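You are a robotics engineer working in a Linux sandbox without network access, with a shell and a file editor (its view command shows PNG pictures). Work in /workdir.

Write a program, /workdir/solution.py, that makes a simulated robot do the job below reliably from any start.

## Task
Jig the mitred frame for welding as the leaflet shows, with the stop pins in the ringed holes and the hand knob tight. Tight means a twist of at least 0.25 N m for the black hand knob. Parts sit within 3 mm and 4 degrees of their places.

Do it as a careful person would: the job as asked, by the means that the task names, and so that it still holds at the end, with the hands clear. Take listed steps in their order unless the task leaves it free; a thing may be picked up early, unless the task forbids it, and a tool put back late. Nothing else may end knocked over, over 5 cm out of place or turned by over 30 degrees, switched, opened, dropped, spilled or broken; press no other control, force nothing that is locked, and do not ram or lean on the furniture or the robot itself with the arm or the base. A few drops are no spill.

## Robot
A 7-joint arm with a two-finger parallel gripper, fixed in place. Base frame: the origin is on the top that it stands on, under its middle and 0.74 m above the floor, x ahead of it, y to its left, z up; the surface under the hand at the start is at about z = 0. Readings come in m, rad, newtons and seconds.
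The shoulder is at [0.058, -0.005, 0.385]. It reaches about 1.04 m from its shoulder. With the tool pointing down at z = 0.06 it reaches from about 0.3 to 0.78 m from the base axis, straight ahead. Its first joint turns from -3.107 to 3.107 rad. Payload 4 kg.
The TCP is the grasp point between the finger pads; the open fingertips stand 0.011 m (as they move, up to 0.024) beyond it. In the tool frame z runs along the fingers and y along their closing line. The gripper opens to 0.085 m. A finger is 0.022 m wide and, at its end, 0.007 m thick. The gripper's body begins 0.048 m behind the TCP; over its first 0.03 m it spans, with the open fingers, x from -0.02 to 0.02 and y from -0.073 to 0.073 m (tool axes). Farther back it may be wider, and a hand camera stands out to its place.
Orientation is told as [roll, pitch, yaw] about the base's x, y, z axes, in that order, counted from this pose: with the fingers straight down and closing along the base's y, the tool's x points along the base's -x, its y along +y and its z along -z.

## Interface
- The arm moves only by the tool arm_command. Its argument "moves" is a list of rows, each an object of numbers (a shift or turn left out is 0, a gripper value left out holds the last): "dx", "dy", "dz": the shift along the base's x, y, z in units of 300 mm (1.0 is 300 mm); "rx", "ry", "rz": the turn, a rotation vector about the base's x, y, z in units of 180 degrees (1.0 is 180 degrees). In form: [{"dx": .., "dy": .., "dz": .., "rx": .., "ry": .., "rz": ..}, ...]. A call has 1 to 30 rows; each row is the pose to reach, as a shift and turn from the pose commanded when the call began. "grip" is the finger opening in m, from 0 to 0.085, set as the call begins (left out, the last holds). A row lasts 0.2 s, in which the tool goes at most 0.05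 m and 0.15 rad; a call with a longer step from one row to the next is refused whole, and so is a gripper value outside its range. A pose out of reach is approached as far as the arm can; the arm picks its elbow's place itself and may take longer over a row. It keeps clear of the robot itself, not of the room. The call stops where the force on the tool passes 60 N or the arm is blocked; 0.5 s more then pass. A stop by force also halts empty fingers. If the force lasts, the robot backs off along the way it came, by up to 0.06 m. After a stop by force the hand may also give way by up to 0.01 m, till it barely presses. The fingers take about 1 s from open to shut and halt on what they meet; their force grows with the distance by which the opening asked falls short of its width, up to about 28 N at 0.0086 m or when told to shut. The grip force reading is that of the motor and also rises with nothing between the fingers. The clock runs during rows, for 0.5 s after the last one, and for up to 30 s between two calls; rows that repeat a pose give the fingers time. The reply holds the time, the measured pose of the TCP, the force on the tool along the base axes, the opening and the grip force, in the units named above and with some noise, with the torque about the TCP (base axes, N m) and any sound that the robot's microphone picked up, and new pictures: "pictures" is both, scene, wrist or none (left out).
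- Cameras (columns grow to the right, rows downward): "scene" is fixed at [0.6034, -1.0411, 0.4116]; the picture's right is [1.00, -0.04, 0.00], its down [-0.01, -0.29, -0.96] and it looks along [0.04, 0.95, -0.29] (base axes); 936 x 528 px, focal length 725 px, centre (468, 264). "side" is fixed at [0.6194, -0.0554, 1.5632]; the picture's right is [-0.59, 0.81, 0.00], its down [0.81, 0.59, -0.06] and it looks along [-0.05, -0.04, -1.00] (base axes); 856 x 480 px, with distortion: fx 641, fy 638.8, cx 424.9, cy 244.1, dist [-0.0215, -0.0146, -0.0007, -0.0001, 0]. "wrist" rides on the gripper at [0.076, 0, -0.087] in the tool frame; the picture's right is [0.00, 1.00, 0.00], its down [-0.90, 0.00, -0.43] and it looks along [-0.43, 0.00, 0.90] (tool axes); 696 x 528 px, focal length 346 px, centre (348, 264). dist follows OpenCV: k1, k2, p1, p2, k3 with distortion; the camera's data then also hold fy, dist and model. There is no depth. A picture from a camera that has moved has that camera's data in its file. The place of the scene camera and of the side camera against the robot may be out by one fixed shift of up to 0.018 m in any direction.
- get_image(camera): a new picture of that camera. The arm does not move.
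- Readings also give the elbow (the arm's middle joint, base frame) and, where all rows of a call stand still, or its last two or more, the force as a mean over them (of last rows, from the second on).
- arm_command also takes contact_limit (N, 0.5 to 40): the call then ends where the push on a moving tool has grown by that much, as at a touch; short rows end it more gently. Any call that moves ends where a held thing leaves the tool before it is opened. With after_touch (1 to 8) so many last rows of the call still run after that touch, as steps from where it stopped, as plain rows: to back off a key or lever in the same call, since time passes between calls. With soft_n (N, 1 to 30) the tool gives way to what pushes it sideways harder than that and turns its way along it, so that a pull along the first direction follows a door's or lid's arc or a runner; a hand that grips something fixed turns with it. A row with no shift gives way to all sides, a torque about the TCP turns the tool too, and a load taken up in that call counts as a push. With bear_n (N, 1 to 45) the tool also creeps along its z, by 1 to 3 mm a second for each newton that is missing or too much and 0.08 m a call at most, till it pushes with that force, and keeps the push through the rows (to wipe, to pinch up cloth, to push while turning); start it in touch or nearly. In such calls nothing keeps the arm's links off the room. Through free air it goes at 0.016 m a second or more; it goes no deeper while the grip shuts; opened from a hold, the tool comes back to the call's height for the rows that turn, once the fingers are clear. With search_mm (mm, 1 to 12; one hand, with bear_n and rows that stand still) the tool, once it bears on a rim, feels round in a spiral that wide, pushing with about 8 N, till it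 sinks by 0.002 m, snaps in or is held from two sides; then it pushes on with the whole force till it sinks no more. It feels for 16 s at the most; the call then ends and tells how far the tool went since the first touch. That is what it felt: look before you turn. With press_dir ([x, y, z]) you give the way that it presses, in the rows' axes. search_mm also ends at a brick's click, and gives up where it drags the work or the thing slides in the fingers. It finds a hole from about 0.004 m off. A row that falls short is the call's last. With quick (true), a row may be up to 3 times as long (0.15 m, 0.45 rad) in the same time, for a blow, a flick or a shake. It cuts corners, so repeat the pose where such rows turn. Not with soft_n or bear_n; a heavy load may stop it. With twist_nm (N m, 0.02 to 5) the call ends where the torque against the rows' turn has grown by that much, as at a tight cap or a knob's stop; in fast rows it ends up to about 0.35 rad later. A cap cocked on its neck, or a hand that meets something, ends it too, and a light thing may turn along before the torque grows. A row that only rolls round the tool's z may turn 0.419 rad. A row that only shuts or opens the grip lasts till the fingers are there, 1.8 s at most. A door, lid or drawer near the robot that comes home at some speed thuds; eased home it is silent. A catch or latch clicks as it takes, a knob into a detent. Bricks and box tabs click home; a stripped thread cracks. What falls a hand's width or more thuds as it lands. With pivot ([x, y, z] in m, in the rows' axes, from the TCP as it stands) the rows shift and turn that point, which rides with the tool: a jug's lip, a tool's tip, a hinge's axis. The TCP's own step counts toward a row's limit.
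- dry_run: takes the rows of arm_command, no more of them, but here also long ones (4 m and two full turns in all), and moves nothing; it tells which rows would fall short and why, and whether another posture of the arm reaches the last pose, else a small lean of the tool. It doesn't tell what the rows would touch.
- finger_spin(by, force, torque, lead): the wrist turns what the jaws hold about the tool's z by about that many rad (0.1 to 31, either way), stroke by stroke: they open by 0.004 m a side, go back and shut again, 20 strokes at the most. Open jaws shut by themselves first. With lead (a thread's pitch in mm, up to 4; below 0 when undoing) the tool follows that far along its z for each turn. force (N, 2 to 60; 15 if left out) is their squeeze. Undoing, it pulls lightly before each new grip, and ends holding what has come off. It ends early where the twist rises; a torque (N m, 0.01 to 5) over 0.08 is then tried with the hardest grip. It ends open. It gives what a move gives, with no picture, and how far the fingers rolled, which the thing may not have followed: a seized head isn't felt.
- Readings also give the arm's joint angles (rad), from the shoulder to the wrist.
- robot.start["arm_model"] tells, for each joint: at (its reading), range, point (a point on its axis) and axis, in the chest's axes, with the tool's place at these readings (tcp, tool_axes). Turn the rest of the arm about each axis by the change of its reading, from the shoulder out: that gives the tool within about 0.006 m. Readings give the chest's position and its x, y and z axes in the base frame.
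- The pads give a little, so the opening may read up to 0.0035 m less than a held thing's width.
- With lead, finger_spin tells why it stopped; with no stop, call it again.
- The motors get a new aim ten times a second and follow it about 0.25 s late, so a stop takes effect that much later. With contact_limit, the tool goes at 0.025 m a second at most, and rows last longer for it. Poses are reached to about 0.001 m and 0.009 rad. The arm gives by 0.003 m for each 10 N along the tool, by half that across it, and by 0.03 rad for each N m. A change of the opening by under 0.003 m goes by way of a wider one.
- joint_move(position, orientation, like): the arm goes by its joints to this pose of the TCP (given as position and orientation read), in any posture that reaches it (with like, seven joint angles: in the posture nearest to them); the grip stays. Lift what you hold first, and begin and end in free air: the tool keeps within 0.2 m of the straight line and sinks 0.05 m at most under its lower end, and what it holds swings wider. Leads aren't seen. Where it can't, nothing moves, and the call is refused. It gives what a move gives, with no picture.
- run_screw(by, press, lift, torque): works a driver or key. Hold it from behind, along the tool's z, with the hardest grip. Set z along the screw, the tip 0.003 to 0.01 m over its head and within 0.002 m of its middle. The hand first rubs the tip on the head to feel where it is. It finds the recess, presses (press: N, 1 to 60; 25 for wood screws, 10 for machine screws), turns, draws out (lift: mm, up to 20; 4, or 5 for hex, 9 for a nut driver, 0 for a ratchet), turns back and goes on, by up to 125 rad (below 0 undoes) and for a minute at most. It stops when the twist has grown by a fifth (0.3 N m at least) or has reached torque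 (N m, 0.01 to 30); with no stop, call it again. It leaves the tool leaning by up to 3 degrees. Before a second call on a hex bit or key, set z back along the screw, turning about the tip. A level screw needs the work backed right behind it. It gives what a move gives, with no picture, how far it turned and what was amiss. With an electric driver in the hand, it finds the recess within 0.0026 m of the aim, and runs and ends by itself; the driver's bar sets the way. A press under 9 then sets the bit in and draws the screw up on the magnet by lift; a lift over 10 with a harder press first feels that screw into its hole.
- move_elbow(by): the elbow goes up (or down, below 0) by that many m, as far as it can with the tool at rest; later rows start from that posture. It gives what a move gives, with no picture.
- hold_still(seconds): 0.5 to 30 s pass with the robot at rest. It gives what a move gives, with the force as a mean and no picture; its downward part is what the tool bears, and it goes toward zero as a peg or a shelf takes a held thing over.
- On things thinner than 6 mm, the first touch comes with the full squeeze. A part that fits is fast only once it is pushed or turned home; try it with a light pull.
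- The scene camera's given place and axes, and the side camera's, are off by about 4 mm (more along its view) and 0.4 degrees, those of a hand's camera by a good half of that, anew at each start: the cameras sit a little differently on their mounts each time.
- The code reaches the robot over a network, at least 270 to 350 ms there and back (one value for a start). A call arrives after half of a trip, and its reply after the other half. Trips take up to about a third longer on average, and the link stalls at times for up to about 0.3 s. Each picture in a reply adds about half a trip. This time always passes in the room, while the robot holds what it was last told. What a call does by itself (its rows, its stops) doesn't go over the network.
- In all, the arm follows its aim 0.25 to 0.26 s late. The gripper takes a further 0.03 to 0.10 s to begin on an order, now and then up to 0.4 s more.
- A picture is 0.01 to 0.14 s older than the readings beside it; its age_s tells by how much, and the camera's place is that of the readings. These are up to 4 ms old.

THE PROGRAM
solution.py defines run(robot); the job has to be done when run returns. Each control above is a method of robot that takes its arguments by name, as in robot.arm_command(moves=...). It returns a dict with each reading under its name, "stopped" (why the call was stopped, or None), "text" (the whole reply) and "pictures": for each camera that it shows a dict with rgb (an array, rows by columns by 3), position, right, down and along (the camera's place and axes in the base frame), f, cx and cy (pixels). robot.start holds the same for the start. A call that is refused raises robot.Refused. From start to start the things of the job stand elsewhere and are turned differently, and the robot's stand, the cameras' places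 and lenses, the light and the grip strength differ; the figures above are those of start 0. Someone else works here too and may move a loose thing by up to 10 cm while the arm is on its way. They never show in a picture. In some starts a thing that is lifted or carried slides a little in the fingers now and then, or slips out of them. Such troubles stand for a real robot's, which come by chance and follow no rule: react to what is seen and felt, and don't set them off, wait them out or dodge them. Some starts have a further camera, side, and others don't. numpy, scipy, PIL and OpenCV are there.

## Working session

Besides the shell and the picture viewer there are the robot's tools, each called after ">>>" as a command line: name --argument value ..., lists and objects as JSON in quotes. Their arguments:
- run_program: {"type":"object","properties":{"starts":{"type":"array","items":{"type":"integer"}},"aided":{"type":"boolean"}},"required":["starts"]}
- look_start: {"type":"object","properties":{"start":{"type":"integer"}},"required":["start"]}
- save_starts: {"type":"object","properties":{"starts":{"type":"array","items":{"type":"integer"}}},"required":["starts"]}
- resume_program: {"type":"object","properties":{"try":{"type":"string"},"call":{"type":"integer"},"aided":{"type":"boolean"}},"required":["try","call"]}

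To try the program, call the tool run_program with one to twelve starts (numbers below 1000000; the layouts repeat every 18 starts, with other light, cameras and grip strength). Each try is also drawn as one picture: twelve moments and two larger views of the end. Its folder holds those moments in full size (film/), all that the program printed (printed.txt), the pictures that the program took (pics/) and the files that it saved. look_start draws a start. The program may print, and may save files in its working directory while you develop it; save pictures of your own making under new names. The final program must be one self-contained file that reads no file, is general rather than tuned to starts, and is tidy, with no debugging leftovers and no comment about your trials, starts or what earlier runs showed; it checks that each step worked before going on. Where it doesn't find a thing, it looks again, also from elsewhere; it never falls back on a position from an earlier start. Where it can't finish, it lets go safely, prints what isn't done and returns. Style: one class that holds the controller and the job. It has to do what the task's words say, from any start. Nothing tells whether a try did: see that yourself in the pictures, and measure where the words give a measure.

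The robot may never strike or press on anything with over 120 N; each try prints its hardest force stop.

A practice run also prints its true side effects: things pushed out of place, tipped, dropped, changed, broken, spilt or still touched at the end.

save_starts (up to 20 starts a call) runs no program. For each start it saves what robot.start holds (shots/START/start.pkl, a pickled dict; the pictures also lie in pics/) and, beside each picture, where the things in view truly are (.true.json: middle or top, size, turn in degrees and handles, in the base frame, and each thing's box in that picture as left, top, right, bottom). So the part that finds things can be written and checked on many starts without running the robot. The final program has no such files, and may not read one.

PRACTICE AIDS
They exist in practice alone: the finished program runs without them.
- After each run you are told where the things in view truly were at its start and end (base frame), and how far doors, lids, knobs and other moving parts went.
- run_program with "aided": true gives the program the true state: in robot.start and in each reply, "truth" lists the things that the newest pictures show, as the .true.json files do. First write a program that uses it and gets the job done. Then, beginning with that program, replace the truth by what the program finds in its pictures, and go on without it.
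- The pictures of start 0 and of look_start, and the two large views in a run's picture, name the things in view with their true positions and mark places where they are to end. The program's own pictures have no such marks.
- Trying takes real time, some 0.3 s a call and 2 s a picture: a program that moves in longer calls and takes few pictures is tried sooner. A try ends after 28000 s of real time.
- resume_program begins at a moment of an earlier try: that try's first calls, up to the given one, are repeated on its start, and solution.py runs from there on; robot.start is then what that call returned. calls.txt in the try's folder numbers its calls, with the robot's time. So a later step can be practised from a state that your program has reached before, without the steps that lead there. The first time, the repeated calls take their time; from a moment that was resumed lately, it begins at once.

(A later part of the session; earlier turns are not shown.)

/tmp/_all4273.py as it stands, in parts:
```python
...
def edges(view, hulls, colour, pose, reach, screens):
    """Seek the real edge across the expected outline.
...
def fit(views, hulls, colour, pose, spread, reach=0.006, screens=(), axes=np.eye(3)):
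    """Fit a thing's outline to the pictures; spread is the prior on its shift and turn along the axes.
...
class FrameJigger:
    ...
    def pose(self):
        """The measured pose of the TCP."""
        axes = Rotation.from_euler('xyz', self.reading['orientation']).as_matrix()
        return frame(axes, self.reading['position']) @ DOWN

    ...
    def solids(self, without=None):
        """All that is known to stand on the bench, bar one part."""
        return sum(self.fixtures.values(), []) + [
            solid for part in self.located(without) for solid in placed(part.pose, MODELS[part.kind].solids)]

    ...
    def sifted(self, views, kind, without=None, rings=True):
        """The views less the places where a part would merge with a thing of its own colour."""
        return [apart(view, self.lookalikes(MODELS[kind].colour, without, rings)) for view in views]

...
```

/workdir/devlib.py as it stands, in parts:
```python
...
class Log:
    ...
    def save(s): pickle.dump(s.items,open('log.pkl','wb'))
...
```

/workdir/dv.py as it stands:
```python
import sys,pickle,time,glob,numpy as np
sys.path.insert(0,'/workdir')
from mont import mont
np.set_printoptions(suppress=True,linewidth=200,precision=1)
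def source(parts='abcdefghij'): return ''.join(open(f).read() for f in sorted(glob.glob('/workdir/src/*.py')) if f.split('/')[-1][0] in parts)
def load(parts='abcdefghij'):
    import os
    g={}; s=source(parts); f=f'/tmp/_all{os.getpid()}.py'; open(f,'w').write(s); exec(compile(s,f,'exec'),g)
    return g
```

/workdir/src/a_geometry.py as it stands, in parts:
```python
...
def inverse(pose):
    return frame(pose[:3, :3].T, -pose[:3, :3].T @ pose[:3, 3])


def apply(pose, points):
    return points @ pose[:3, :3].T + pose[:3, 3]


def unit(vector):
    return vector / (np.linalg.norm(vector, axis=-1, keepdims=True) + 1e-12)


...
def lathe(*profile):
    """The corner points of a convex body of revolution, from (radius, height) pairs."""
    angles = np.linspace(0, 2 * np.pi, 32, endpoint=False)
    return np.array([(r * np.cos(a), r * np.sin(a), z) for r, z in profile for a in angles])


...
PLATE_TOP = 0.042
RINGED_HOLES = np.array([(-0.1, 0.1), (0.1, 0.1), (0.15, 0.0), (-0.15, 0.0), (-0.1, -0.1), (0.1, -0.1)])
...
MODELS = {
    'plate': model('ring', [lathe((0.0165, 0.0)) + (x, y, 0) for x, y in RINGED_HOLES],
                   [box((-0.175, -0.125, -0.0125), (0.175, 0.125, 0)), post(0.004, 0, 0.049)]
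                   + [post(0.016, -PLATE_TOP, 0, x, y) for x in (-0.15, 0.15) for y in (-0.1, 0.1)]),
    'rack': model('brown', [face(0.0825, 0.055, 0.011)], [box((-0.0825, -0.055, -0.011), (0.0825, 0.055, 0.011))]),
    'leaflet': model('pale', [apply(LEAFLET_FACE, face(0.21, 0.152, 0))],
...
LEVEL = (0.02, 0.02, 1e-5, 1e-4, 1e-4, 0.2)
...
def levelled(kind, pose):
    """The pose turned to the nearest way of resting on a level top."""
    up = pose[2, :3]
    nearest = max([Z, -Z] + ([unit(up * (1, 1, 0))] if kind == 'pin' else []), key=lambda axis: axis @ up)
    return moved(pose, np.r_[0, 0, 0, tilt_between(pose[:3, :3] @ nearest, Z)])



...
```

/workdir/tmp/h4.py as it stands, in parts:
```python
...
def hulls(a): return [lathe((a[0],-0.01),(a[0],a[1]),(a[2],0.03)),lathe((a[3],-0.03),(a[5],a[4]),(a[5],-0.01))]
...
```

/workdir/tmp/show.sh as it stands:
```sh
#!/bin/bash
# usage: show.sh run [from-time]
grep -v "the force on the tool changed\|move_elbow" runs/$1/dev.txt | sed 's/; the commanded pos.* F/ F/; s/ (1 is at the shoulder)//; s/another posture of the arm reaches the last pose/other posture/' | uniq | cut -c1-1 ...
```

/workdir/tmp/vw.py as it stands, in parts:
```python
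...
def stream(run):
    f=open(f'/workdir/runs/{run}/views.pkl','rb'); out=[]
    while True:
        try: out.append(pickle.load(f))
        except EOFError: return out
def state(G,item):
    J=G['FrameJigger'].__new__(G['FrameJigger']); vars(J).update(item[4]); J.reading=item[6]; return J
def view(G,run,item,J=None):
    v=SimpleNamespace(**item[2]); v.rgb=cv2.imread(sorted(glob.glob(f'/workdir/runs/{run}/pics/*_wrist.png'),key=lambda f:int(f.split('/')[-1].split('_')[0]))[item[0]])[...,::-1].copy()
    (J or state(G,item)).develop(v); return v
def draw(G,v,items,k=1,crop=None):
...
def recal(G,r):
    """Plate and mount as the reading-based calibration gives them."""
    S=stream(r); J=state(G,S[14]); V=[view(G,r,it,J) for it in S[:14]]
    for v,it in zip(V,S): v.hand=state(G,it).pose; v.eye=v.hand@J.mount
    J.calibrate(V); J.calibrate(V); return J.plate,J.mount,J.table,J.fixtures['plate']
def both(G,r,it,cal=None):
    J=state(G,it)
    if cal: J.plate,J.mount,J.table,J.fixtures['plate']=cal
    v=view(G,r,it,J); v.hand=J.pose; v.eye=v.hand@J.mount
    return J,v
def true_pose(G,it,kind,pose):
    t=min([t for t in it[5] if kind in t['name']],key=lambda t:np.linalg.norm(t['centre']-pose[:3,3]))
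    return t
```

View /workdir/runs/013_start21/film.png

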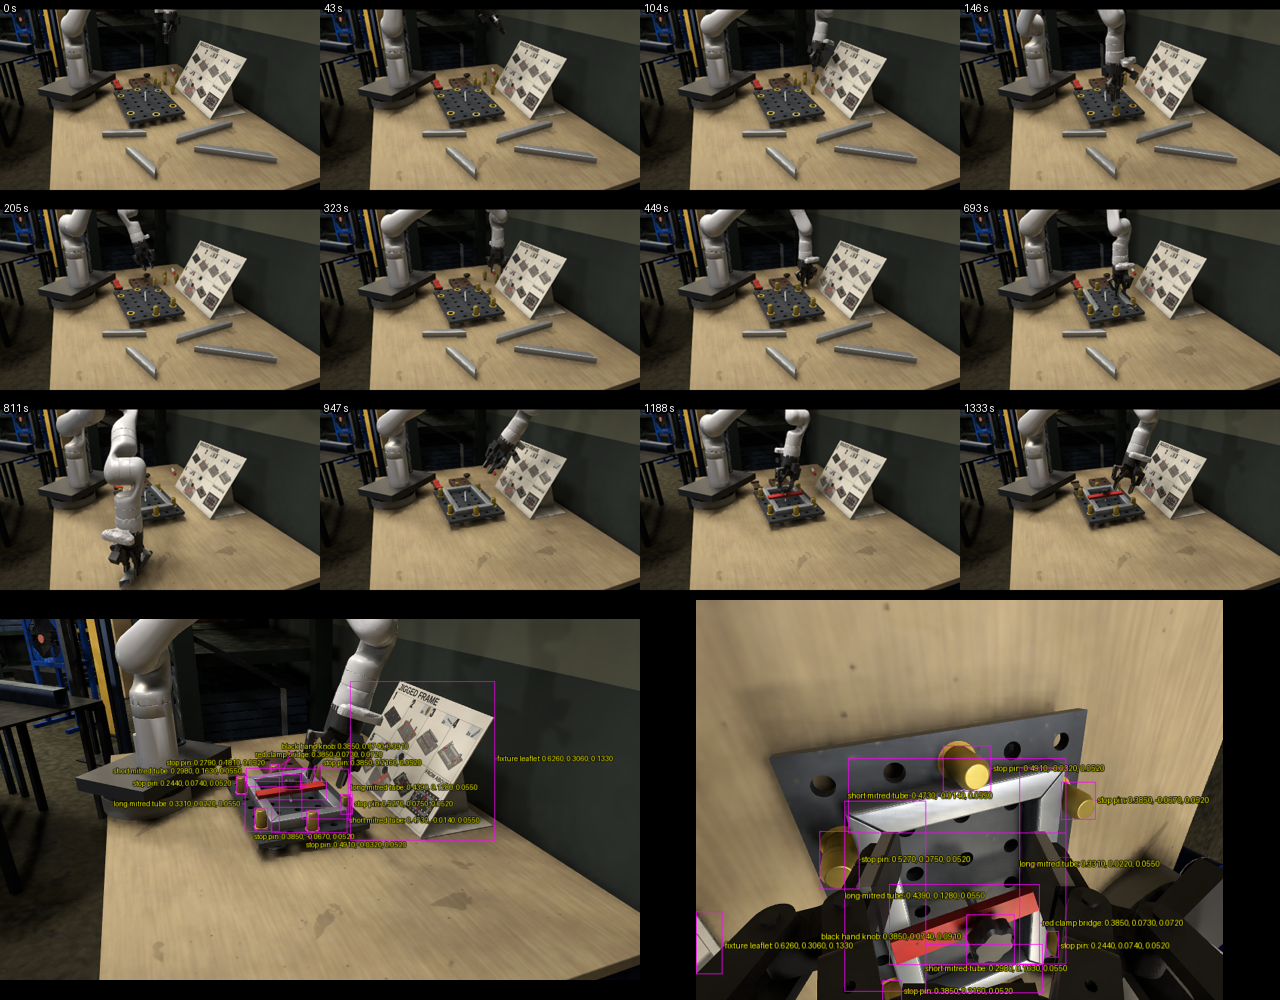

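```bash
cd /workdir; tmp/show.sh 013_start22 | grep -v "^ *dry" | awk '/verified \[0, 2/{f=1} f' | cut -c1-150; tail -5 runs/013_start22/calls.txt | cut -c1-300; ls runs/013_start22
```

```text
[ 389.0 c215 v40] verified [0, 2, 2, 1, 1]
[ 401.9 c222 v42] inspect long (305.3,-78.9,12.8) moved(0.1,-0.2,0.0) q0.78 err(0.4,1.0,-0.2) tilt 0/0 dyaw -0.3 known 12
[ 401.9 c223 v42]  plan long lean0 roll15 grip(-0.0,-0.0,16.5) open43 slide0 goal(0.0,-75.0,12.5) err(0.4,1.0,-0.2) tilt 0/0 dyaw -0.3
[ 412.1 c227 v43]  plan long lean0 roll14 grip(0.0,0.0,16.5) open43 slide0 goal(0.0,-75.0,12.5) err(0.3,-0.3,-0.2) tilt 0/0 dyaw -0.8
[ 422.2 c233 v43]  picked w 0.0252 T [-0.04, -0.02, 0.01]
[ 431.3 c236 v44]  held saw(-0.0,-0.0) 1.5deg q0.61 kept err(0.2,0.6,0.4) tilt 0/0 dyaw -0.0
[ 440.3 c242 v44]  let go (-0.7,-75.9,13.2)
[ 448.9 c247 v45]  check long BAD (-1.3,-0.5,-0.0) q0.76 err(1.7,-1.2,-0.2) tilt 0/0 dyaw 0.0
[ 456.8 c253 v47] inspect long (250.7,278.8,54.8) moved(-0.3,0.3,0.0) q0.81 err(1.4,-0.9,-0.2) tilt 0/0 dyaw -0.1 known 12
[ 470.4 c259 v49] inspect long (206.5,-209.1,12.8) moved(-0.4,-1.4,0.0) q0.68 err(1.1,-0.5,-0.2) tilt 0/0 dyaw -0.3 known 12
[ 470.4 c260 v49]  plan long lean0 roll32 grip(0.0,-0.0,16.5) open43 slide0 goal(0.0,75.0,12.5) err(1.1,-0.5,-0.2) tilt 0/0 dyaw -0.3
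[ 476.0 c263 v50]  plan long lean7 roll29 grip(-2.0,0.0,16.4) open43 slide0 goal(0.0,75.0,12.5) err(-1.4,1.6,-0.2) tilt 0/0 dyaw 0.6
[ 493.2 c274 v50]  picked w 0.0248 T [-0.01, 0.01, 0.01]
[ 503.1 c277 v51]  held saw(-0.0,-0.0) 1.2deg q0.90 kept err(0.5,-2.5,0.3) tilt 0/0 dyaw 0.1
[ 514.5 c285 v51]  let go (-0.2,75.4,12.7)
[ 523.0 c290 v52]  check long BAD (-2.9,0.7,-0.0) q0.86 err(-0.1,1.0,-0.2) tilt 0/0 dyaw -0.2
[ 532.9 c297 v54] inspect long (400.9,283.0,54.8) moved(-0.3,-0.0,-0.0) q0.83 err(-0.5,1.0,-0.2) tilt 0/0 dyaw -0.1 known 12
[ 532.9 c298 v54]  plan long lean0 roll50 grip(0.0,0.0,16.5) open43 slide5 goal(0.0,75.0,12.5) err(-0.5,1.0,-0.2) tilt 0/0 dyaw -0.1
[ 540.6 c301 v55]  plan long lean0 roll51 grip(0.0,0.0,16.5) open43 slide5 goal(0.0,75.0,12.5) err(0.8,-0.4,-0.2) tilt 0/0 dyaw 0.0
[ 560.4 c314 v55]  let go (-0.4,75.7,12.3)
[ 568.8 c319 v56]  check long BAD (-1.6,0.8,-0.0) q0.86 err(-0.1,0.7,-0.2) tilt 0/0 dyaw -0.3
[ 578.4 c326 v58] inspect long (400.9,281.7,54.8) moved(-0.3,-0.4,-0.0) q0.84 err(-0.4,0.3,-0.2) tilt 0/0 dyaw -0.0 known 12
[ 578.4 c327 v58]  plan long lean0 roll50 grip(0.0,0.0,16.5) open43 slide5 goal(0.0,75.0,12.5) err(-0.4,0.3,-0.2) tilt 0/0 dyaw -0.0
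[ 586.1 c330 v59]  plan long lean0 roll51 grip(0.0,0.0,16.5) open43 slide5 goal(0.0,75.0,12.5) err(0.9,-0.6,-0.2) tilt 0/0 dyaw -0.1
[ 607.4 c345 v59]  let go (0.4,75.8,12.2)
[ 615.7 c350 v60]  check long OK (-0.7,0.7,-0.0) q0.86 err(-0.1,0.8,-0.2) tilt 0/0 dyaw -0.2
[ 625.9 c356 v62]  verify pin q0.80 off2.3 s0.96 err(-0.2,-1.1,0.3) tilt 0/0
[ 625.9 c356 v62]  verify pin q0.68 off1.2 s1.00 err(-1.0,-0.1,0.3) tilt 0/0
[ 625.9 c356 v62] verified [0, 0, 2, 1, 1]
[ 636.1 c362 v64] inspect short (256.4,73.0,12.8) moved(0.5,-1.4,0.0) q0.68 err(0.8,-0.4,-0.2) tilt 0/0 dyaw -0.9 known 12
[ 636.1 c363 v64]  plan short lean7 roll-27 grip(-40.4,-0.0,19.9) open32 slide0 goal(124.7,-0.0,12.5) err(0.8,-0.4,-0.2) tilt 0/0 dyaw -0.9
[ 641.9 c366 v65]  plan short lean28 roll-19 grip(-47.4,0.0,17.7) open37 slide0 goal(124.7,-0.0,12.5) err(0.7,-0.0,-0.2) tilt 0/0 dyaw -1.0
[ 655.3 c374 v65]  picked w 0.0253 T [-0.05, -0.1, -0.03]
[ 659.0 c376 v66]  held saw(2.4,-1.3) -0.7deg q0.94 UPDATED err(3.7,0.3,0.4) tilt 0/0 dyaw -0.2
[ 668.4 c382 v66]  let go (125.6,-0.1,12.8)
[ 676.3 c387 v67]  check short OK (-0.0,0.5,-0.0) q0.93 err(3.2,-0.1,-0.2) tilt 0/0 dyaw -0.9
[ 685.3 c393 v69] inspect short (369.2,-11.8,12.8) moved(-1.1,-1.8,0.0) q0.81 err(-0.9,-0.6,-0.2) tilt 0/0 dyaw -0.0 known 12
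[ 685.3 c394 v69]  plan short lean0 roll3 grip(30.0,0.0,20.0) open43 slide0 goal(-124.7,-0.0,12.5) err(-0.9,-0.6,-0.2) tilt 0/0 dyaw -0.0
[ 691.0 c397 v70]  plan short lean0 roll3 grip(30.0,0.0,20.0) open43 slide0 goal(-124.7,-0.0,12.5) err(-1.2,-0.6,-0.2) tilt 0/0 dyaw -0.3
[ 701.0 c403 v70]  picked w 0.025 T [0.03, -0.07, 0.0]
[ 708.5 c405 v71]  held saw(-2.8,0.0) -27.0deg q0.40 UPDATED err(-4.4,0.6,15.3) tilt 27/0 dyaw 0.2
[ 740.0 c415 v72]  held saw(10.2,5.2) -19.6deg q0.63 UPDATED err(2.3,0.3,13.0) tilt 19/10 dyaw 0.7
      c424 arm_command {'bear_n': 10, 'search_mm': 4, 'press_dir': [0, 0, -1]} stopped in row 4: it sank and bears again, or is held from two sides F 
[ 759.6 c426 v73]  held saw(0.2,0.2) 3.5deg q0.84 kept err(1.0,0.0,4.3) tilt 3/9 dyaw 0.8
      c433 arm_command {'bear_n': 10, 'search_mm': 4, 'press_dir': [0, 0, -1]} stopped in row 4: it sank and bears again, or is held from two sides F 
   TROUBLE the short would not go down c434
[ 778.9 c436 v74]  held saw(0.0,0.1) 2.4deg q0.84 kept err(1.0,0.5,3.3) tilt 3/8 dyaw 0.3
[ 788.8 c439 v75]  held saw(2.1,2.2) -4.0deg q0.84 UPDATED err(-0.3,3.4,5.2) tilt 4/10 dyaw 0.3
[ 796.4 c444 v75]  let go (-289.8,-204.6,-31.1)
[ 811.0 c453 v77] inspect short (120.6,569.9,11.2) moved(0.5,-3.9,1.6) q0.74 err(0.0,-1.0,-0.2) tilt 0/0 dyaw -1.0 known 12
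[ 811.0 c454 v77]  plan short lean0 roll5 grip(30.0,-0.0,20.0) open43 slide0 goal(-124.7,-0.0,12.5) err(0.0,-1.0,-0.2) tilt 0/0 dyaw -1.0
[ 815.6 c457 v78]  plan short lean0 roll6 grip(30.0,-0.0,20.0) open43 slide0 goal(-124.7,-0.0,12.5) err(-0.5,-0.2,-0.2) tilt 0/0 dyaw -0.2
[ 829.2 c466 v78]  picked w 0.025 T [0.05, -0.06, 0.02]
[ 836.5 c468 v79]  held none kept err(0.6,0.0,0.5) tilt 0/0 dyaw -0.0
[ 846.6 c474 v79]  let go (-125.6,-0.1,13.1)
[ 853.2 c479 v80]  check short OK (-0.0,0.4,-0.0) q0.75 err(0.2,-0.8,-0.2) tilt 0/0 dyaw 0.0
[ 862.2 c485 v82]  verify pin q0.75 off2.5 s0.97 err(-0.0,-1.3,0.3) tilt 0/0
[ 862.2 c485 v82]  verify pin q0.60 off1.2 s1.00 err(-1.0,-0.3,0.3) tilt 0/0
[ 862.2 c485 v82] verified [0, 0, 0, 1, 1]
[ 873.2 c491 v84] inspect bridge (250.3,629.8,17.3) moved(-0.1,0.1,-0.0) q1.00 err(0.2,-0.1,0.3) tilt 0/0 dyaw -0.0 known 12
[ 873.2 c492 v84]  plan bridge lean0 roll17 grip(-12.0,0.0,17.5) open48 slide0 goal(0.0,-0.0,30.0) err(0.2,-0.1,0.3) tilt 0/0 dyaw -0.0
[ 879.7 c495 v85]  plan bridge lean0 roll17 grip(-12.0,0.0,17.5) open48 slide0 goal(0.0,-0.0,30.0) err(0.1,-0.2,0.3) tilt 0/0 dyaw -0.0
[ 892.3 c503 v85]  picked w 0.0298 T [-0.04, 0.01, 0.0]
[ 899.6 c505 v86]  held saw(-0.2,1.0) 0.3deg q0.79 kept err(-0.4,-0.5,0.1) tilt 0/0 dyaw 0.3
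[ 912.6 c514 v86]  let go (-0.5,-0.1,30.2)
[ 918.7 c519 v87]  check bridge OK (-0.1,0.7,-0.0) q1.00 err(0.0,-0.2,0.3) tilt 0/0 dyaw -0.2
[ 926.0 c525 v89]  verify pin q0.83 off1.9 s0.97 err(-0.1,-0.6,0.3) tilt 0/0
[ 926.0 c525 v89]  verify pin q0.68 off1.2 s1.00 err(-1.1,0.1,0.3) tilt 0/0
[ 926.0 c525 v89] verified [0, 0, 0, 0, 1]
[ 936.4 c531 v91] inspect knob (122.3,363.9,14.3) moved(0.1,0.8,-0.0) q0.57 err(0.4,-0.3,0.3) tilt 0/0 known 12
[ 936.4 c532 v91]  plan knob lean0 roll-4 grip(-0.0,-0.0,21.0) open59 slide0 goal(0.0,-0.0,58.0) err(0.4,-0.3,0.3) tilt 0/0
[ 940.6 c535 v92]  plan knob lean0 roll1 grip(-0.0,-0.0,21.0) open59 slide0 goal(0.0,-0.0,58.0) err(0.2,-0.4,0.3) tilt 0/0
[ 952.7 c542 v92]  picked w 0.0424 T [-0.01, 0.03, -0.01]
[ 959.6 c544 v93]  held saw(-0.3,-0.1) -0.3deg q0.77 kept err(0.1,-0.4,1.0) tilt 0/1
[ 970.8 c552 v93]  let go (-0.2,-0.3,58.4)
      c555 finger_spin {'by': 25, 'force': 20, 'torque': 0.5, 'lead': 1.25} the twist at the wrist rose to the torque asked for F [0.7, 0.7, 0.6] w 0.
[1166.0 c557 v93]  tightened (0.0,-0.0,49.0) None
[1174.0 c563 v95]  verify pin q0.81 off2.5 s0.97 err(-0.5,-1.3,0.3) tilt 0/0
[1174.0 c563 v95]  verify pin q0.00 off0.0 s0.00 err(1.2,0.1,0.3) tilt 0/0
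[1174.0 c563 v95]  verify pin q0.00 off0.0 s0.00 err(0.2,0.1,0.3) tilt 0/0
[1174.0 c563 v95] verified [0, 0, 0, 0, 0]
real 1624 cpu 47 calls 563 views 95
559 1168.3 s arm_command
560 1169.4 s arm_command
561 1170.0 s dry_run
562 1173.0 s arm_command
563 1174.0 s arm_command
calls.txt
dev.txt
film
film.png
pics
printed.txt
solution.py
steps.pkl
views.pkl
```

```bash
cd /workdir/tmp; cat > v1.py <<'EOF'
from vw import *
G=dv.load(); globals().update(G)
ims=[]
for r,n in [('013_start22',66),('013_start22',71),('013_start22',79),('013_start21',71),('013_start21',76),('013_start21',85)]:
    it=[i for i in stream(r) if i[0]==n][0]; J=state(G,it); v=view(G,r,it,J)
    im=draw(G,v,[(MODELS[J.held.kind].hulls,J.pose@J.hold,(0,0,255))]); cv2.putText(im,f'{r} {n}',(5,20),0,0.6,(0,255,255),1); ims.append(im)
cv2.imwrite('o.png',np.vstack([np.hstack(ims[:3]),np.hstack(ims[3:])]))
ims=[]
for r,n in [('013_start22',67),('013_start22',80),('013_start22',60),('013_start21',72),('013_start21',86),('013_start21',65)]:
    it=[i for i in stream(r) if i[0]==n][0]; J=state(G,it); v=view(G,r,it,J)
    im=draw(G,v,[]); cv2.putText(im,f'{r} {n}',(5,20),0,0.6,(0,255,255),1); ims.append(im)
cv2.imwrite('o2.png',np.vstack([np.hstack(ims[:3]),np.hstack(ims[3:])]))
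EOF
python3 v1.py
```

```text
(no output)
```

View /workdir/tmp/o.png

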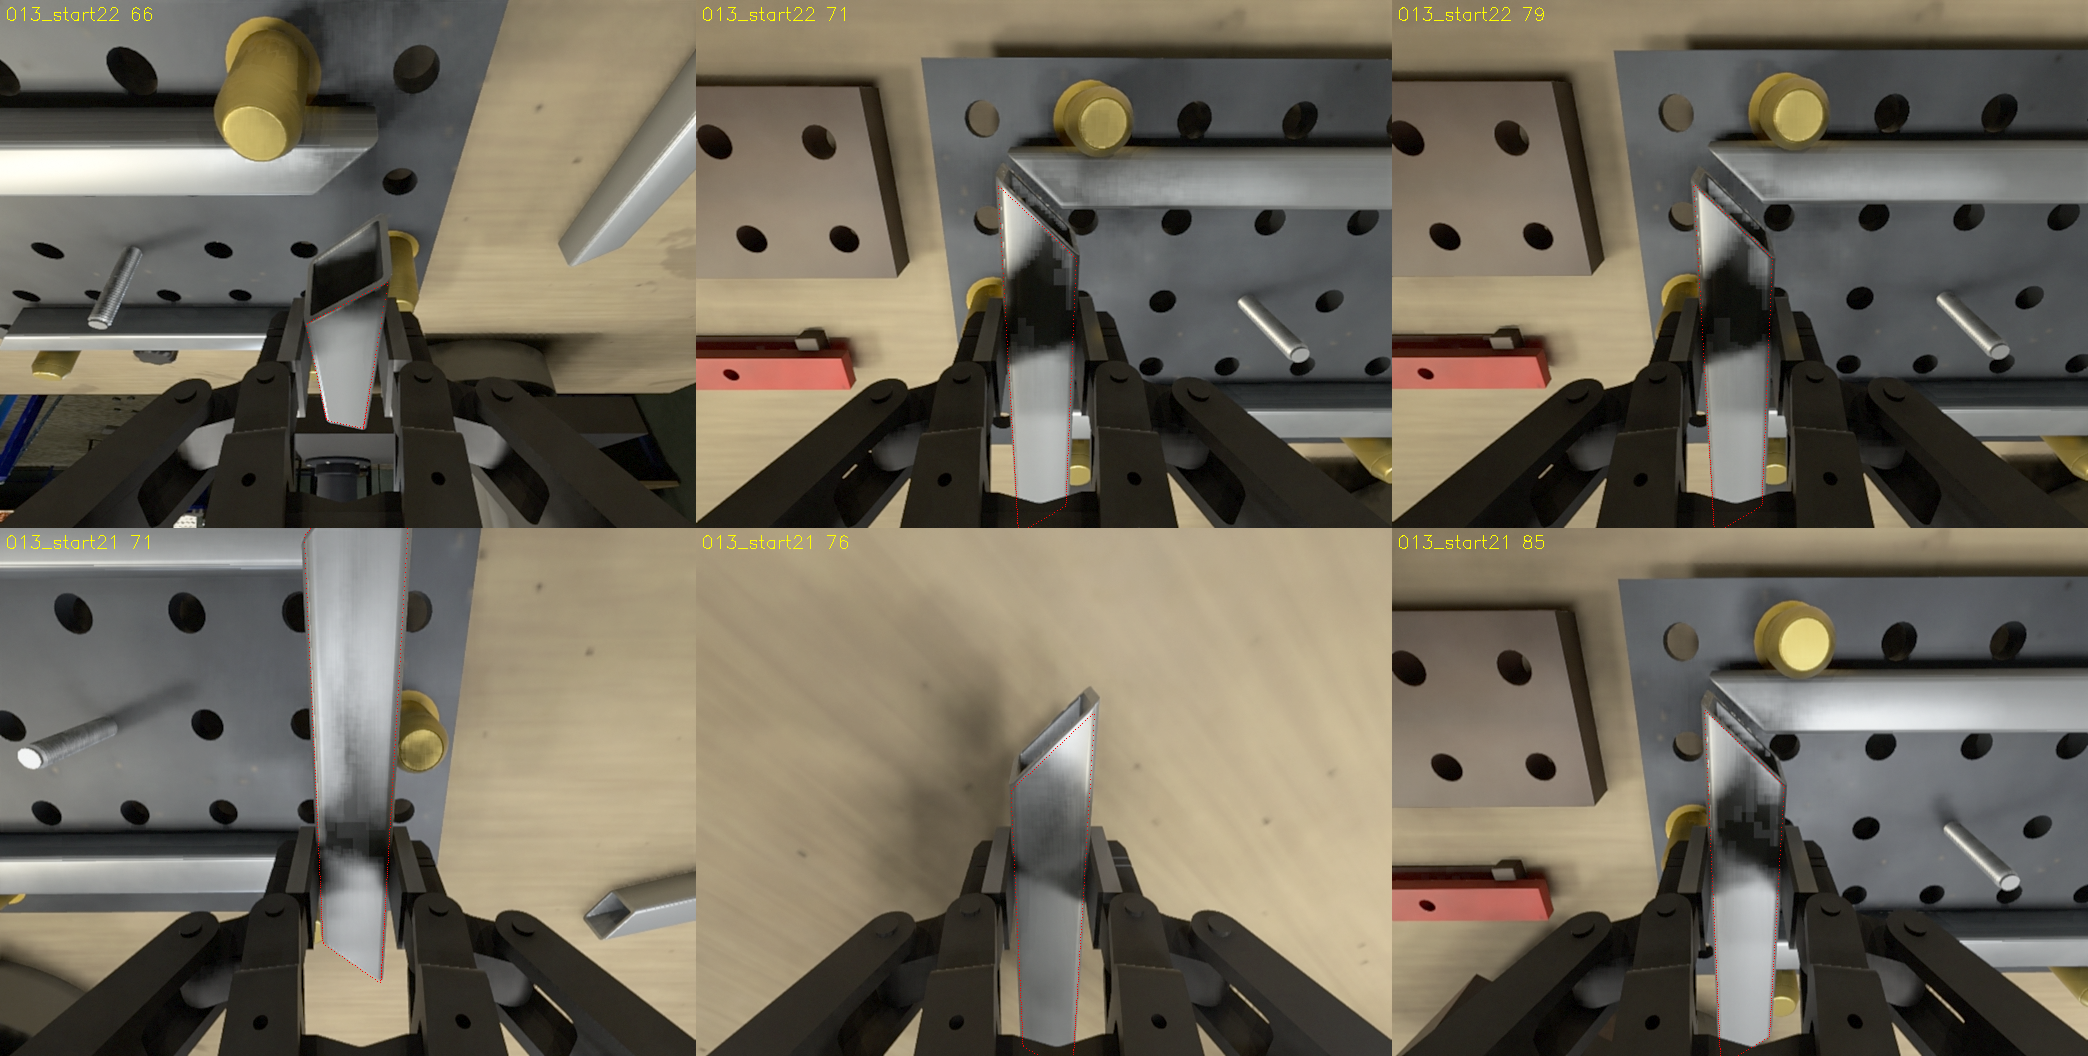

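View /workdir/tmp/o2.png

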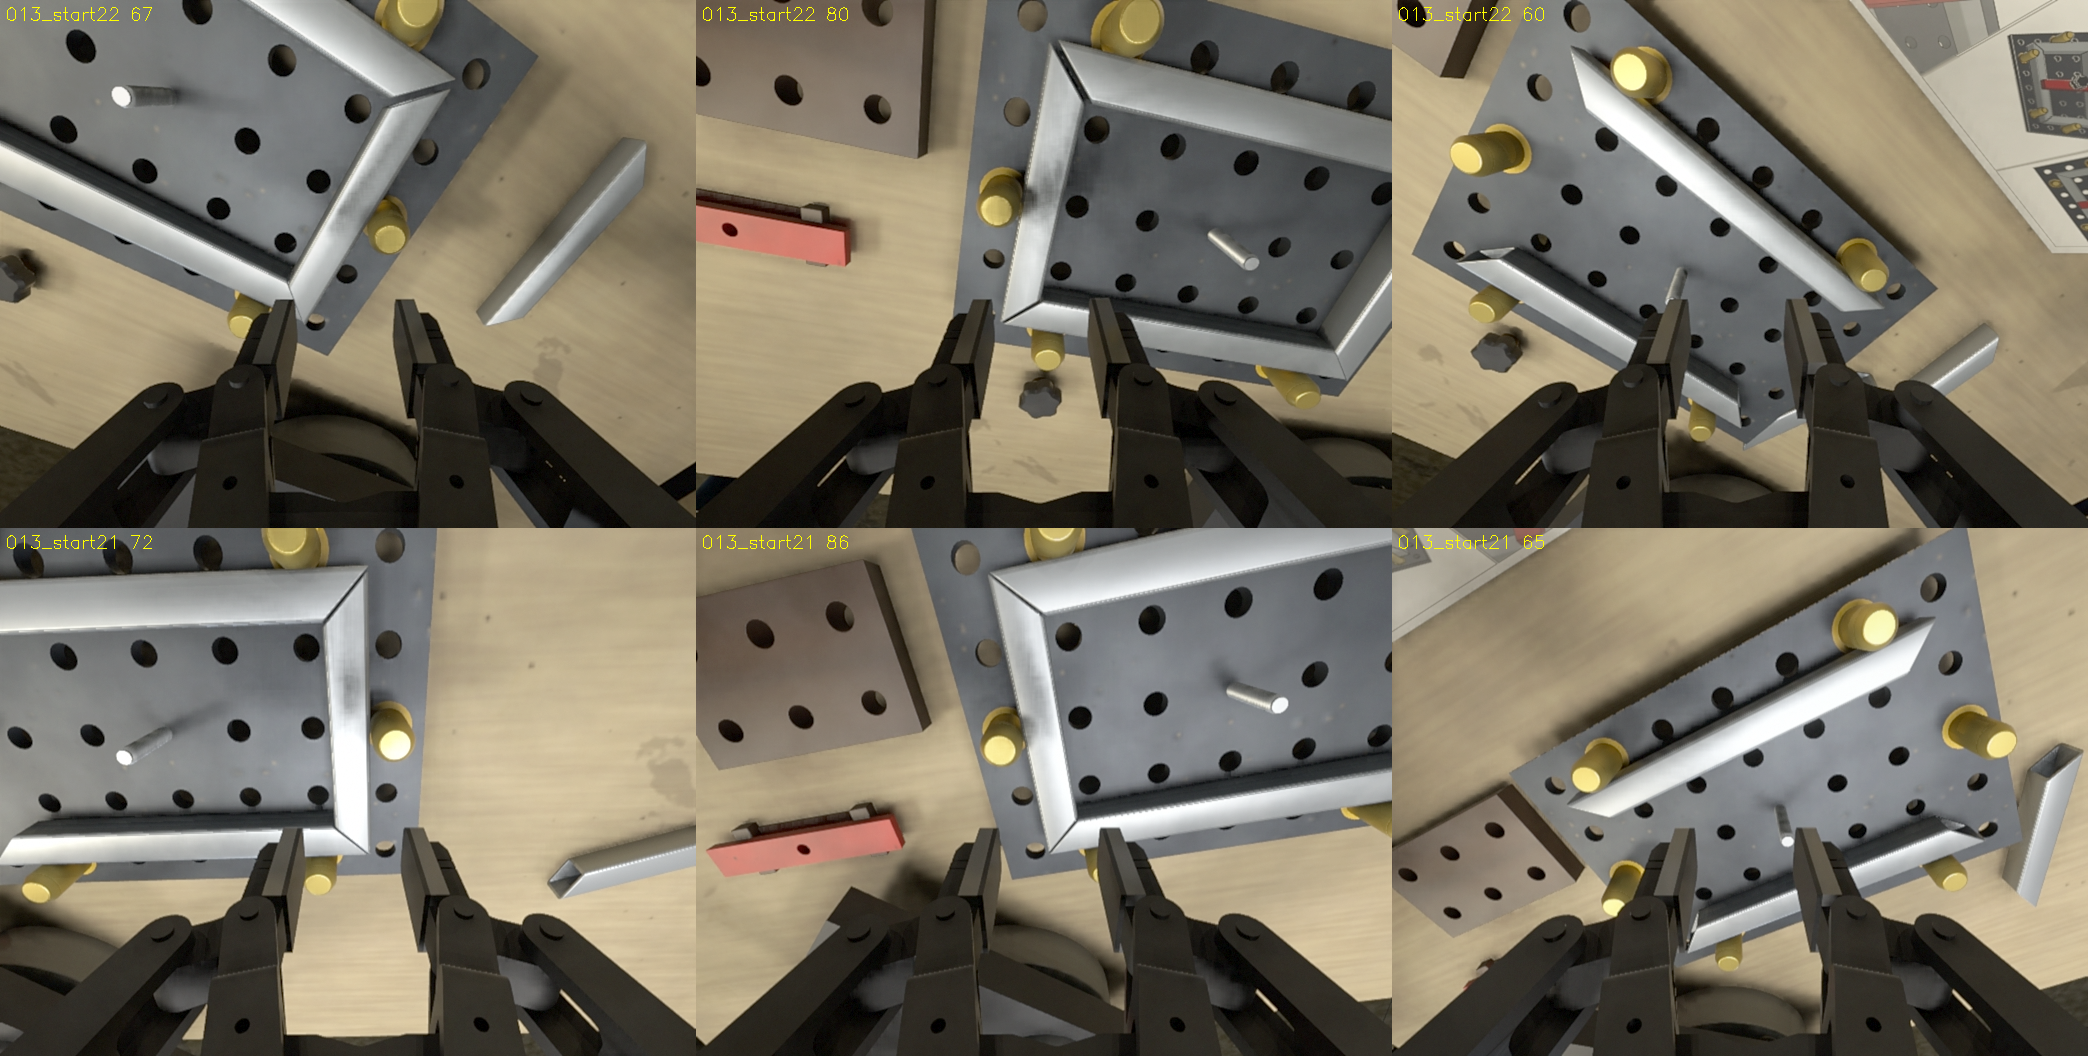

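```bash
cd /workdir/tmp; ls ../runs; cat > t3.py <<'EOF'
from vw import *
G=dv.load(); globals().update(G)
for r in sys.argv[1:]:
    try: S=stream(r)
    except Exception as e: continue
    last=None; out=[]
    for it in S[14:]:
        J=state(G,it); was,last=last,J.held
        if J.held and not was:
            try: t=true_pose(G,it,J.held.kind,J.pose@J.hold)
            except Exception: continue
            e=((J.pose@J.hold)[:3,3]-t['centre'])@J.pose[:3,:3]*1000
            tl=np.degrees(np.arccos((J.pose@J.hold)[2,2].clip(-1,1)))
            out.append(f"{J.held.kind[:2]}({e[0]:.0f},{e[2]:.0f},{t['tilt']-tl:.0f})")
    print(r,' '.join(out))
EOF
python3 t3.py $(ls ../runs | grep -E "^0(09|1)") 2>&1 | cut -c1-400; python3 - <<'EOF'
import pickle
f=open('/workdir/runs/013_start22/views.pkl','rb')
for i in range(67): it=pickle.load(f)
print(it[5][:3])
EOF
```

```text
002_start1
003_start0
004_start1
005_start1
006_start1
007_start1
008_start1
009_start0
009_start4
009_start5
009_start7
010_start18
010_start19
010_start20
010_start21
010_start22
010_start23
010_start24
010_start25
010_start26
011_start19
011_start21
011_start22
011_start28
012_start21
012_start22
013_start21
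013_start22
011_start19 
011_start21 pi(0,-0,-0) pi(-0,-1,2) pi(-1,8,165) pi(-1,1,1) pi(9,-2,25) pi(-1,1,1) pi(-6,24,90) pi(-0,5,0) pi(-1,2,12) pi(-0,2,2) pi(18,23,86)
011_start22 pi(1,-0,-0) pi(-0,1,3) pi(-1,1,22) pi(-1,-0,-0) pi(1,-0,4) pi(15,15,91) pi(-20,21,90) pi(0,0,14) pi(-0,-0,1) pi(-2,1,25) pi(-4,6,25) pi(-1,2,7)
011_start28 pi(-1,1,1) pi(-1,0,0) pi(-0,0,-0) pi(4,1,8) pi(-1,1,6) pi(-1,3,12) pi(0,0,0) pi(1,1,-0) pi(3,6,22) pi(-0,0,0) pi(-0,-0,-1)
012_start21 pi(-1,0,1) pi(-0,-0,1) pi(-0,-0,1) pi(-0,-1,-0) pi(1,-0,-0) pi(-2,0,-0) lo(0,-3,-0) lo(-1,-0,1) lo(0,0,-0) lo(-2,-0,1) lo(-0,-1,1) lo(-0,-0,-0) lo(-0,0,-0) lo(-1,-0,-0) lo(-1,-0,-0) lo(-2,0,-0) pi(-5,3,9) pi(1,0,0)
012_start22 pi(-2,0,0) pi(-1,-1,1) pi(0,-1,1) pi(-1,0,-0) pi(-1,-0,-0) pi(-1,-0,1) lo(0,0,-0) lo(-3,0,-0)
013_start21 pi(0,-1,1) pi(-0,-0,1) pi(-0,-1,0) pi(0,-0,-0) pi(0,-0,0) pi(0,-1,0) pi(1,-0,-0) lo(1,-1,1) lo(2,1,-0) sh(-0,-0,1) sh(-1,-1,-0) sh(0,-1,-0) br(1,-4,4) kn(-1,-0,-0)
013_start22 pi(-0,-0,1) pi(-0,-1,-0) pi(0,-0,-0) pi(0,-1,-0) pi(-0,-1,-0) pi(-0,0,-0) lo(1,-0,-0) lo(-2,0,-0) sh(1,-0,-0) sh(-1,-1,-0) sh(1,-0,-0) br(-0,-0,-0) kn(0,-1,1)
[{'name': 'stop pin', 'centre': [0.325, 0.13, 0.052], 'size': [0.025, 0.025, 0.06], 'yaw': -41.0, 'tilt': 0, 'foot_top_z': [0.022, 0.082]}, {'name': 'stop pin', 'centre': [0.225, 0.18, 0.052], 'size': [0.025, 0.025, 0.06], 'yaw': -67.0, 'tilt': 0, 'foot_top_z': [0.022, 0.082]}, {'name': 'stop pin', 'centre': [0.325, 0.43, 0.052], 'size': [0.025, 0.025, 0.06], 'yaw': -73.0, 'tilt': 0, 'foot_top_z': [0.022, 0.082]}]
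```

```bash
cd /workdir/tmp; cat > t4.py <<'EOF'
from vw import *
G=dv.load(); globals().update(G)
rows=[]
for r in ['013_start21','013_start22','012_start21','012_start22']:
    S=stream(r); cal=recal(G,r)
    for it in S[10:]:
        J,v=both(G,r,it,cal)
        for t in it[5]:
            kind='long' if 'long' in t['name'] else 'short' if 'short' in t['name'] else None
            if not kind or t['tilt']!=0 or t['centre'][2]>0.056: continue
            P=[p for p in J.parts if p.kind==kind and np.linalg.norm(p.pose[:3,3]-t['centre'])<0.004 and p is not J.held]
            if not P: continue
            p=P[0]; pose=p.pose.copy(); pose[:2,3]=t['centre'][:2]
            pts,dirs,miss,grain,seen=edges(v,MODELS[kind].hulls,'steel',pose,0.004,J.solids(p))
            if len(pts)<10: continue
            loc=apply(inverse(pose),pts); eye=apply(inverse(pose),v.eye[:3,3]); L=MODELS[kind].hulls[0][:,0].max()-0.0113
            for e in (1,-1):
                m=(np.abs(loc[:,1])<0.008)&(loc[:,0]*e>0)&np.isfinite(miss)
                if m.sum()>=3 and np.median(grain[m])<0.0009:
                    n=np.array([e,-1,0])/2**.5; ray=eye-np.array([e*L,0,0.0123])
                    ang=np.degrees(np.arctan2(ray@n,ray[2]))
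                    rows.append((ang,np.median(miss[m]/(dirs[m]@pose[:3,:3]@n))*1000,t['centre'][2]>0.03,0))
            for s in (1,-1):
                m=(loc[:,1]*s>0.011)&np.isfinite(miss)
                if m.sum()>=20 and np.median(grain[m])<0.0009:
                    n=np.array([0,s,0]); ang=np.degrees(np.arctan2(eye@n-0.0113,eye[2]-0.0123))
                    rows.append((ang,np.median(miss[m]/(dirs[m]@pose[:3,:3]@n))*1000,t['centre'][2]>0.03,1))
R=np.array(rows); np.save('t4.npy',R)
for side in (0,1):
  for on in (0,1):
    print('side' if side else 'mitre','plate' if on else 'table')
    for a in range(-60,60,15):
        m=(R[:,2]==on)&(R[:,3]==side)&(R[:,0]>=a)&(R[:,0]<a+15)
        if m.sum()>2: print('  ',a,m.sum(),np.round(np.percentile(R[m,1],[10,50,90]),2))
EOF
time python3 t4.py
```

```text
mitre table
   -60 4 [-0.6 -0.2  0.2]
   -45 26 [-1.2 -0.6 -0.1]
   -30 34 [-1.  -0.5  0.1]
   -15 35 [-0.9 -0.3  0.1]
   0 46 [-0.3  0.   0.7]
   15 32 [-0.2  0.3  0.6]
   30 15 [-0.8  0.5  1.1]
   45 9 [-0.8  0.4  1.1]
mitre plate
   -60 14 [-1.3 -0.9 -0.2]
   -45 41 [-0.6 -0.2  0.4]
   -30 59 [-0.6 -0.1  0.6]
   -15 56 [-0.4 -0.   0.7]
   0 40 [-0.2  0.3  0.8]
   15 51 [-0.3  0.5  1.1]
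   30 12 [-0.4  0.2  0.7]
   45 5 [-0.1  0.7  1.3]
side table
   -60 18 [-1.4 -0.7  0.1]
   -45 43 [-1.  -0.1  0.5]
   -30 37 [-1.8 -1.  -0.6]
   -15 62 [-1.1 -0.6 -0. ]
   0 35 [-1.3 -0.7  0. ]
   15 33 [-0.3  0.1  0.8]
   30 42 [0.  0.8 1.6]
   45 18 [0.8 1.5 2.5]
side plate
   -60 21 [-1.5 -0.6  0.4]
   -45 44 [-1.1 -0.6 -0.1]
   -30 71 [-1.2 -0.5  0.2]
   -15 92 [-0.7 -0.   0.9]
   0 80 [-0.7  0.   2.7]
   15 47 [-0.1  0.6  1.2]
   30 53 [0.2 1.  1.6]
   45 9 [1.  2.  2.7]
real	0m20.031s
user	0m19.212s
sys	0m0.783s
```

```bash
cd /workdir/tmp; cat > t5.py <<'EOF'
from vw import *
import re,pickle,os
G=dv.load(); globals().update(G)
cases=[]
for r in ['013_start21','013_start22','012_start21','012_start22']:
    S={it[0]:it for it in stream(r)}; cal=recal(G,r); lastins=None
    for line in open(f'../runs/{r}/dev.txt'):
        m=re.match(r'\[.* v(\d+)\] +(inspect|plan|check) (long|short)',line)
        if not m: continue
        n,what,kind=int(m[1]),m[2],m[3]
        if what=='inspect': ids=[n-1,n]; lastins=n
        elif what=='plan':
            if n!=lastins+1: continue
            ids=[n-2,n-1,n]
        else: ids=[n]
        JV=[both(G,r,S[i],cal) for i in ids]; J=JV[-1][0]
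        c=JV[-1][1].eye; aim=c[:3,3]+(c[:3,:3]@unit(Z-0.15*Y))*(0.26 if what!='plan' else 0.15)
        P=[p for p in J.parts if p.kind==kind and p is not J.held and not p.lost]
        if not P: continue
        p=min(P,key=lambda p:np.linalg.norm(p.pose[:3,3]-aim)); t=true_pose(G,S[n],kind,p.pose)
        if np.linalg.norm(p.pose[:3,3]-t['centre'])>0.008 or t['tilt']: continue
        cases.append((r,n,what,kind,J,[v for _,v in JV],p,np.array(t['centre'])))
def hull(length,w,z,e): return np.array([(end*(length/2-0.0125+y+e),y,z) for y in (-w,w) for end in (-1,1)])
for w,z,e,sift in [(0.0113,0.0123,0,1),(0.0113,0.0123,0,0),(0.0114,0.0115,0,0),(0.0114,0.0112,0,0),(0.0114,0.0108,0,0)]:
    res={}
    for r,n,what,kind,J,V,p,c in cases:
        h=[hull(0.273 if kind=='long' else 0.173,w,z,e)]
        start=levelled(kind,p.pose); start[2,3]=J.table+0.0125+(PLATE_TOP if c[2]>0.04 else 0)
        pose,q,_=fit(J.sifted(V,kind,p) if sift else V,h,'steel',start,LEVEL,0.005,J.solids(p))
        res.setdefault((what,kind),[]).append(np.r_[(pose[:3,3]-c)@pose[:3,:2]*1000,q])
    print(w,z,e,sift)
    for k,v in sorted(res.items()):
        v=np.array(v); print('  ',k,len(v),'rms',np.sqrt((v[:,:2]**2).mean(0)).round(2),'max',np.abs(v[:,:2]).max(0).round(1),'q',v[:,2].mean().round(2),v[:,2].min().round(2))
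EOF
time python3 t5.py
```

```text
0.0113 0.0123 0 1
   ('check', 'long') 17 rms [0.8 0.7] max [1.2 1.7] q 0.82 0.72
   ('check', 'short') 4 rms [1.7 0.7] max [3.2 0.8] q 0.84 0.73
   ('inspect', 'long') 20 rms [0.8 0.7] max [1.6 1.6] q 0.83 0.66
   ('inspect', 'short') 8 rms [0.9 0.6] max [1.5 1.2] q 0.75 0.69
   ('plan', 'long') 19 rms [0.8 0.8] max [1.6 1.5] q 0.82 0.73
   ('plan', 'short') 7 rms [0.8 0.3] max [1.6 0.5] q 0.8 0.74
0.0113 0.0123 0 0
   ('check', 'long') 17 rms [0.8 0.7] max [1.2 1.7] q 0.82 0.72
   ('check', 'short') 4 rms [1.  0.6] max [1.7 0.7] q 0.86 0.73
   ('inspect', 'long') 20 rms [0.8 0.7] max [1.6 1.5] q 0.83 0.66
   ('inspect', 'short') 8 rms [0.9 0.6] max [1.5 1.2] q 0.74 0.69
   ('plan', 'long') 19 rms [0.8 0.8] max [1.5 1.5] q 0.82 0.73
   ('plan', 'short') 7 rms [0.8 0.3] max [1.6 0.5] q 0.8 0.74
0.0114 0.0115 0 0
   ('check', 'long') 17 rms [1.  0.9] max [1.6 2. ] q 0.79 0.69
   ('check', 'short') 4 rms [1.  0.6] max [1.7 0.8] q 0.85 0.73
   ('inspect', 'long') 20 rms [0.8 0.7] max [1.5 1.5] q 0.82 0.63
   ('inspect', 'short') 8 rms [1.2 0.8] max [1.7 1.6] q 0.72 0.66
   ('plan', 'long') 19 rms [0.9 0.8] max [1.5 1.5] q 0.8 0.7
   ('plan', 'short') 7 rms [0.9 0.3] max [1.6 0.5] q 0.8 0.75
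0.0114 0.0112 0 0
   ('check', 'long') 17 rms [1.  0.9] max [1.7 2. ] q 0.79 0.69
   ('check', 'short') 4 rms [1.  0.6] max [1.7 0.8] q 0.85 0.74
   ('inspect', 'long') 20 rms [0.8 0.7] max [1.4 1.5] q 0.83 0.63
   ('inspect', 'short') 8 rms [1.2 0.9] max [1.7 1.6] q 0.72 0.66
   ('plan', 'long') 19 rms [0.9 0.8] max [1.7 1.5] q 0.79 0.7
   ('plan', 'short') 7 rms [1.  0.4] max [1.6 0.8] q 0.8 0.74
0.0114 0.0108 0 0
   ('check', 'long') 17 rms [1.1 1. ] max [1.8 2.1] q 0.79 0.69
   ('check', 'short') 4 rms [1.  0.7] max [1.6 0.8] q 0.86 0.76
   ('inspect', 'long') 20 rms [0.8 0.7] max [1.3 1.5] q 0.83 0.63
   ('inspect', 'short') 8 rms [1.2 0.9] max [1.8 1.6] q 0.74 0.67
   ('plan', 'long') 19 rms [1.  0.8] max [1.8 1.5] q 0.78 0.67
   ('plan', 'short') 7 rms [1.1 0.5] max [1.8 0.9] q 0.8 0.74
real	0m32.106s
user	0m30.476s
sys	0m1.425s
```

```bash
cd /workdir/tmp; cat > t6.py <<'EOF'
from vw import *
G=dv.load(); globals().update(G)
for r in ['013_start21','013_start22','012_start21','012_start22']:
    S=stream(r); cal=recal(G,r); acc={}
    for it in S[14:]:
        for t in it[5]:
            if 'pin' in t['name'] and abs(t['centre'][2]-0.052)<0.0015:
                loc=apply(inverse(cal[0]),np.array(t['centre'])); i=np.argmin(np.linalg.norm(RINGED_HOLES-loc[:2],axis=1))
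                acc.setdefault(i,[]).append(loc[:2]-RINGED_HOLES[i])
    E=np.array([np.mean(acc[i][:3],0) for i in sorted(acc)])*1000
    print(r,'plate',(cal[0][:3,3]*1000).round(1),'pins true-est (plate frame)',E.round(1).tolist(),'mean',E.mean(0).round(2), 'base', (cal[0][:2,:2]@E.mean(0)).round(2))
    J=state(G,S[-1]); print('   run plate',(J.plate[:3,3]*1000).round(1))
    for t in S[-1][5]+S[-3][5]:
        if 'tube' in t['name'] and t['centre'][2]>0.04: print('    ',t['name'],(apply(inverse(J.plate),np.array(t['centre']))*1000).round(1))
EOF
time python3 t6.py
```

```text
013_start21 plate [385.5  74.4  42.7] pins true-est (plate frame) [[-0.4, -0.2], [-0.3, 0.4], [-0.1, -0.7], [0.1, -0.6], [0.2, -0.3], [-1.1, 0.3]] mean [-0.2 -0.2] base [-0.3  0.1]
   run plate [385.5  74.4  42.7]
     long mitred tube [ -1.5 -75.6  12.3]
     long mitred tube [ 0.  75.7 12.3]
     short mitred tube [124.4  -0.7  12.3]
     short mitred tube [-124.5    0.8   12.3]
     long mitred tube [ -1.5 -75.6  12.3]
     long mitred tube [ 0.  75.7 12.3]
     short mitred tube [124.4  -0.7  12.3]
     short mitred tube [-124.5    0.8   12.3]
013_start22 plate [325.2 280.1  42.3] pins true-est (plate frame) [[0.1, -0.2], [0.1, 0.8], [0.1, -0.2], [0.1, -0.2], [0.1, 0.8], [0.1, -0.2]] mean [0.1 0.2] base [ 0.2 -0.1]
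   run plate [325.2 280.1  42.3]
     long mitred tube [  1.1 -76.2  12.7]
     long mitred tube [ 2.1 75.8 12.7]
     short mitred tube [125.1  -3.2  12.7]
     short mitred tube [-125.9   -0.2   12.7]
     long mitred tube [  1.1 -76.2  12.7]
     long mitred tube [ 2.1 75.8 12.7]
     short mitred tube [126.1  -3.2  12.7]
     short mitred tube [-125.9   -0.2   12.7]
012_start21 plate [385.3  74.3  42. ] pins true-est (plate frame) [[-0.4, 0.0], [-0.3, -0.7], [-0.1, -0.5], [0.0, -0.4], [-0.5, -0.8], [-0.4, -0.2]] mean [-0.3 -0.4] base [-0.5 -0.1]
   run plate [383.8  74.6  42. ]
     long mitred tube [ -0.2 -74.5  13. ]
     long mitred tube [ 2.  74.7 13. ]
     long mitred tube [ -0.2 -74.5  13. ]
     long mitred tube [ 2.  74.7 13. ]
012_start22 plate [325.  279.9  42.5] pins true-est (plate frame) [[-0.0, 0.0], [-0.0, -0.1], [-0.1, -0.1], [-0.1, 0.0], [-0.1, 0.0], [-0.1, -0.1]] mean [-0.1 -0. ] base [-0.   0.1]
   run plate [325.1 279.2  41.8]
real	0m5.179s
user	0m5.060s
sys	0m0.207s
```

```bash
cd /workdir/tmp; cat > v2.py <<'EOF'
from vw import *
G=dv.load(); globals().update(G)
ims=[]
for r,n in [('013_start22',45),('013_start22',52),('013_start21',56)]:
    it=[i for i in stream(r) if i[0]==n][0]; J=state(G,it); v=view(G,r,it,J)
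    P=[p for p in J.parts if p.kind=='long' and p.pose[2,3]>0.04]; p=P[-1]
    for p in P:
        if np.allclose(apply(inverse(J.plate),p.pose[:3,3])[0],0,atol=1e-6): break
    pose,q,_=fit([v],MODELS['long'].hulls,'steel',p.pose,LEVEL,0.005,J.solids(p))
    t=true_pose(G,it,'long',pose); tp=p.pose.copy(); tp[:2,3]=t['centre'][:2]
    holes=[lathe((0.008,0))+(x,y,0) for x in np.arange(-0.15,0.16,0.05) for y in np.arange(-0.1,0.11,0.05)]
    row=[]
    for x in (-0.118,0,0.118):
        im=draw(G,v,[(MODELS['long'].hulls,pose,(0,0,255)),(MODELS['long'].hulls,tp,(0,255,0))]+[([h],J.plate,(255,255,0)) for h in holes],k=5,crop=(apply(pose,np.array([x,0,0.012])),66,50))
        row.append(cv2.resize(im,(660,500)))
    ims.append(np.hstack(row)); print(r,n,(pose[:3,3]-t['centre'])@pose[:3,:3]*1000,apply(inverse(pose),v.eye[:3,3]))
cv2.imwrite('o.png',np.vstack(ims))
EOF
python3 v2.py
```

```text
013_start22 45 [-1.2 -1.7 -0.2] [0.  0.1 0.2]
013_start22 52 [-1.  -0.1 -0.2] [-0.   0.1  0.2]
013_start21 56 [-1.   0.6  0.2] [-0.  -0.1  0.2]
```

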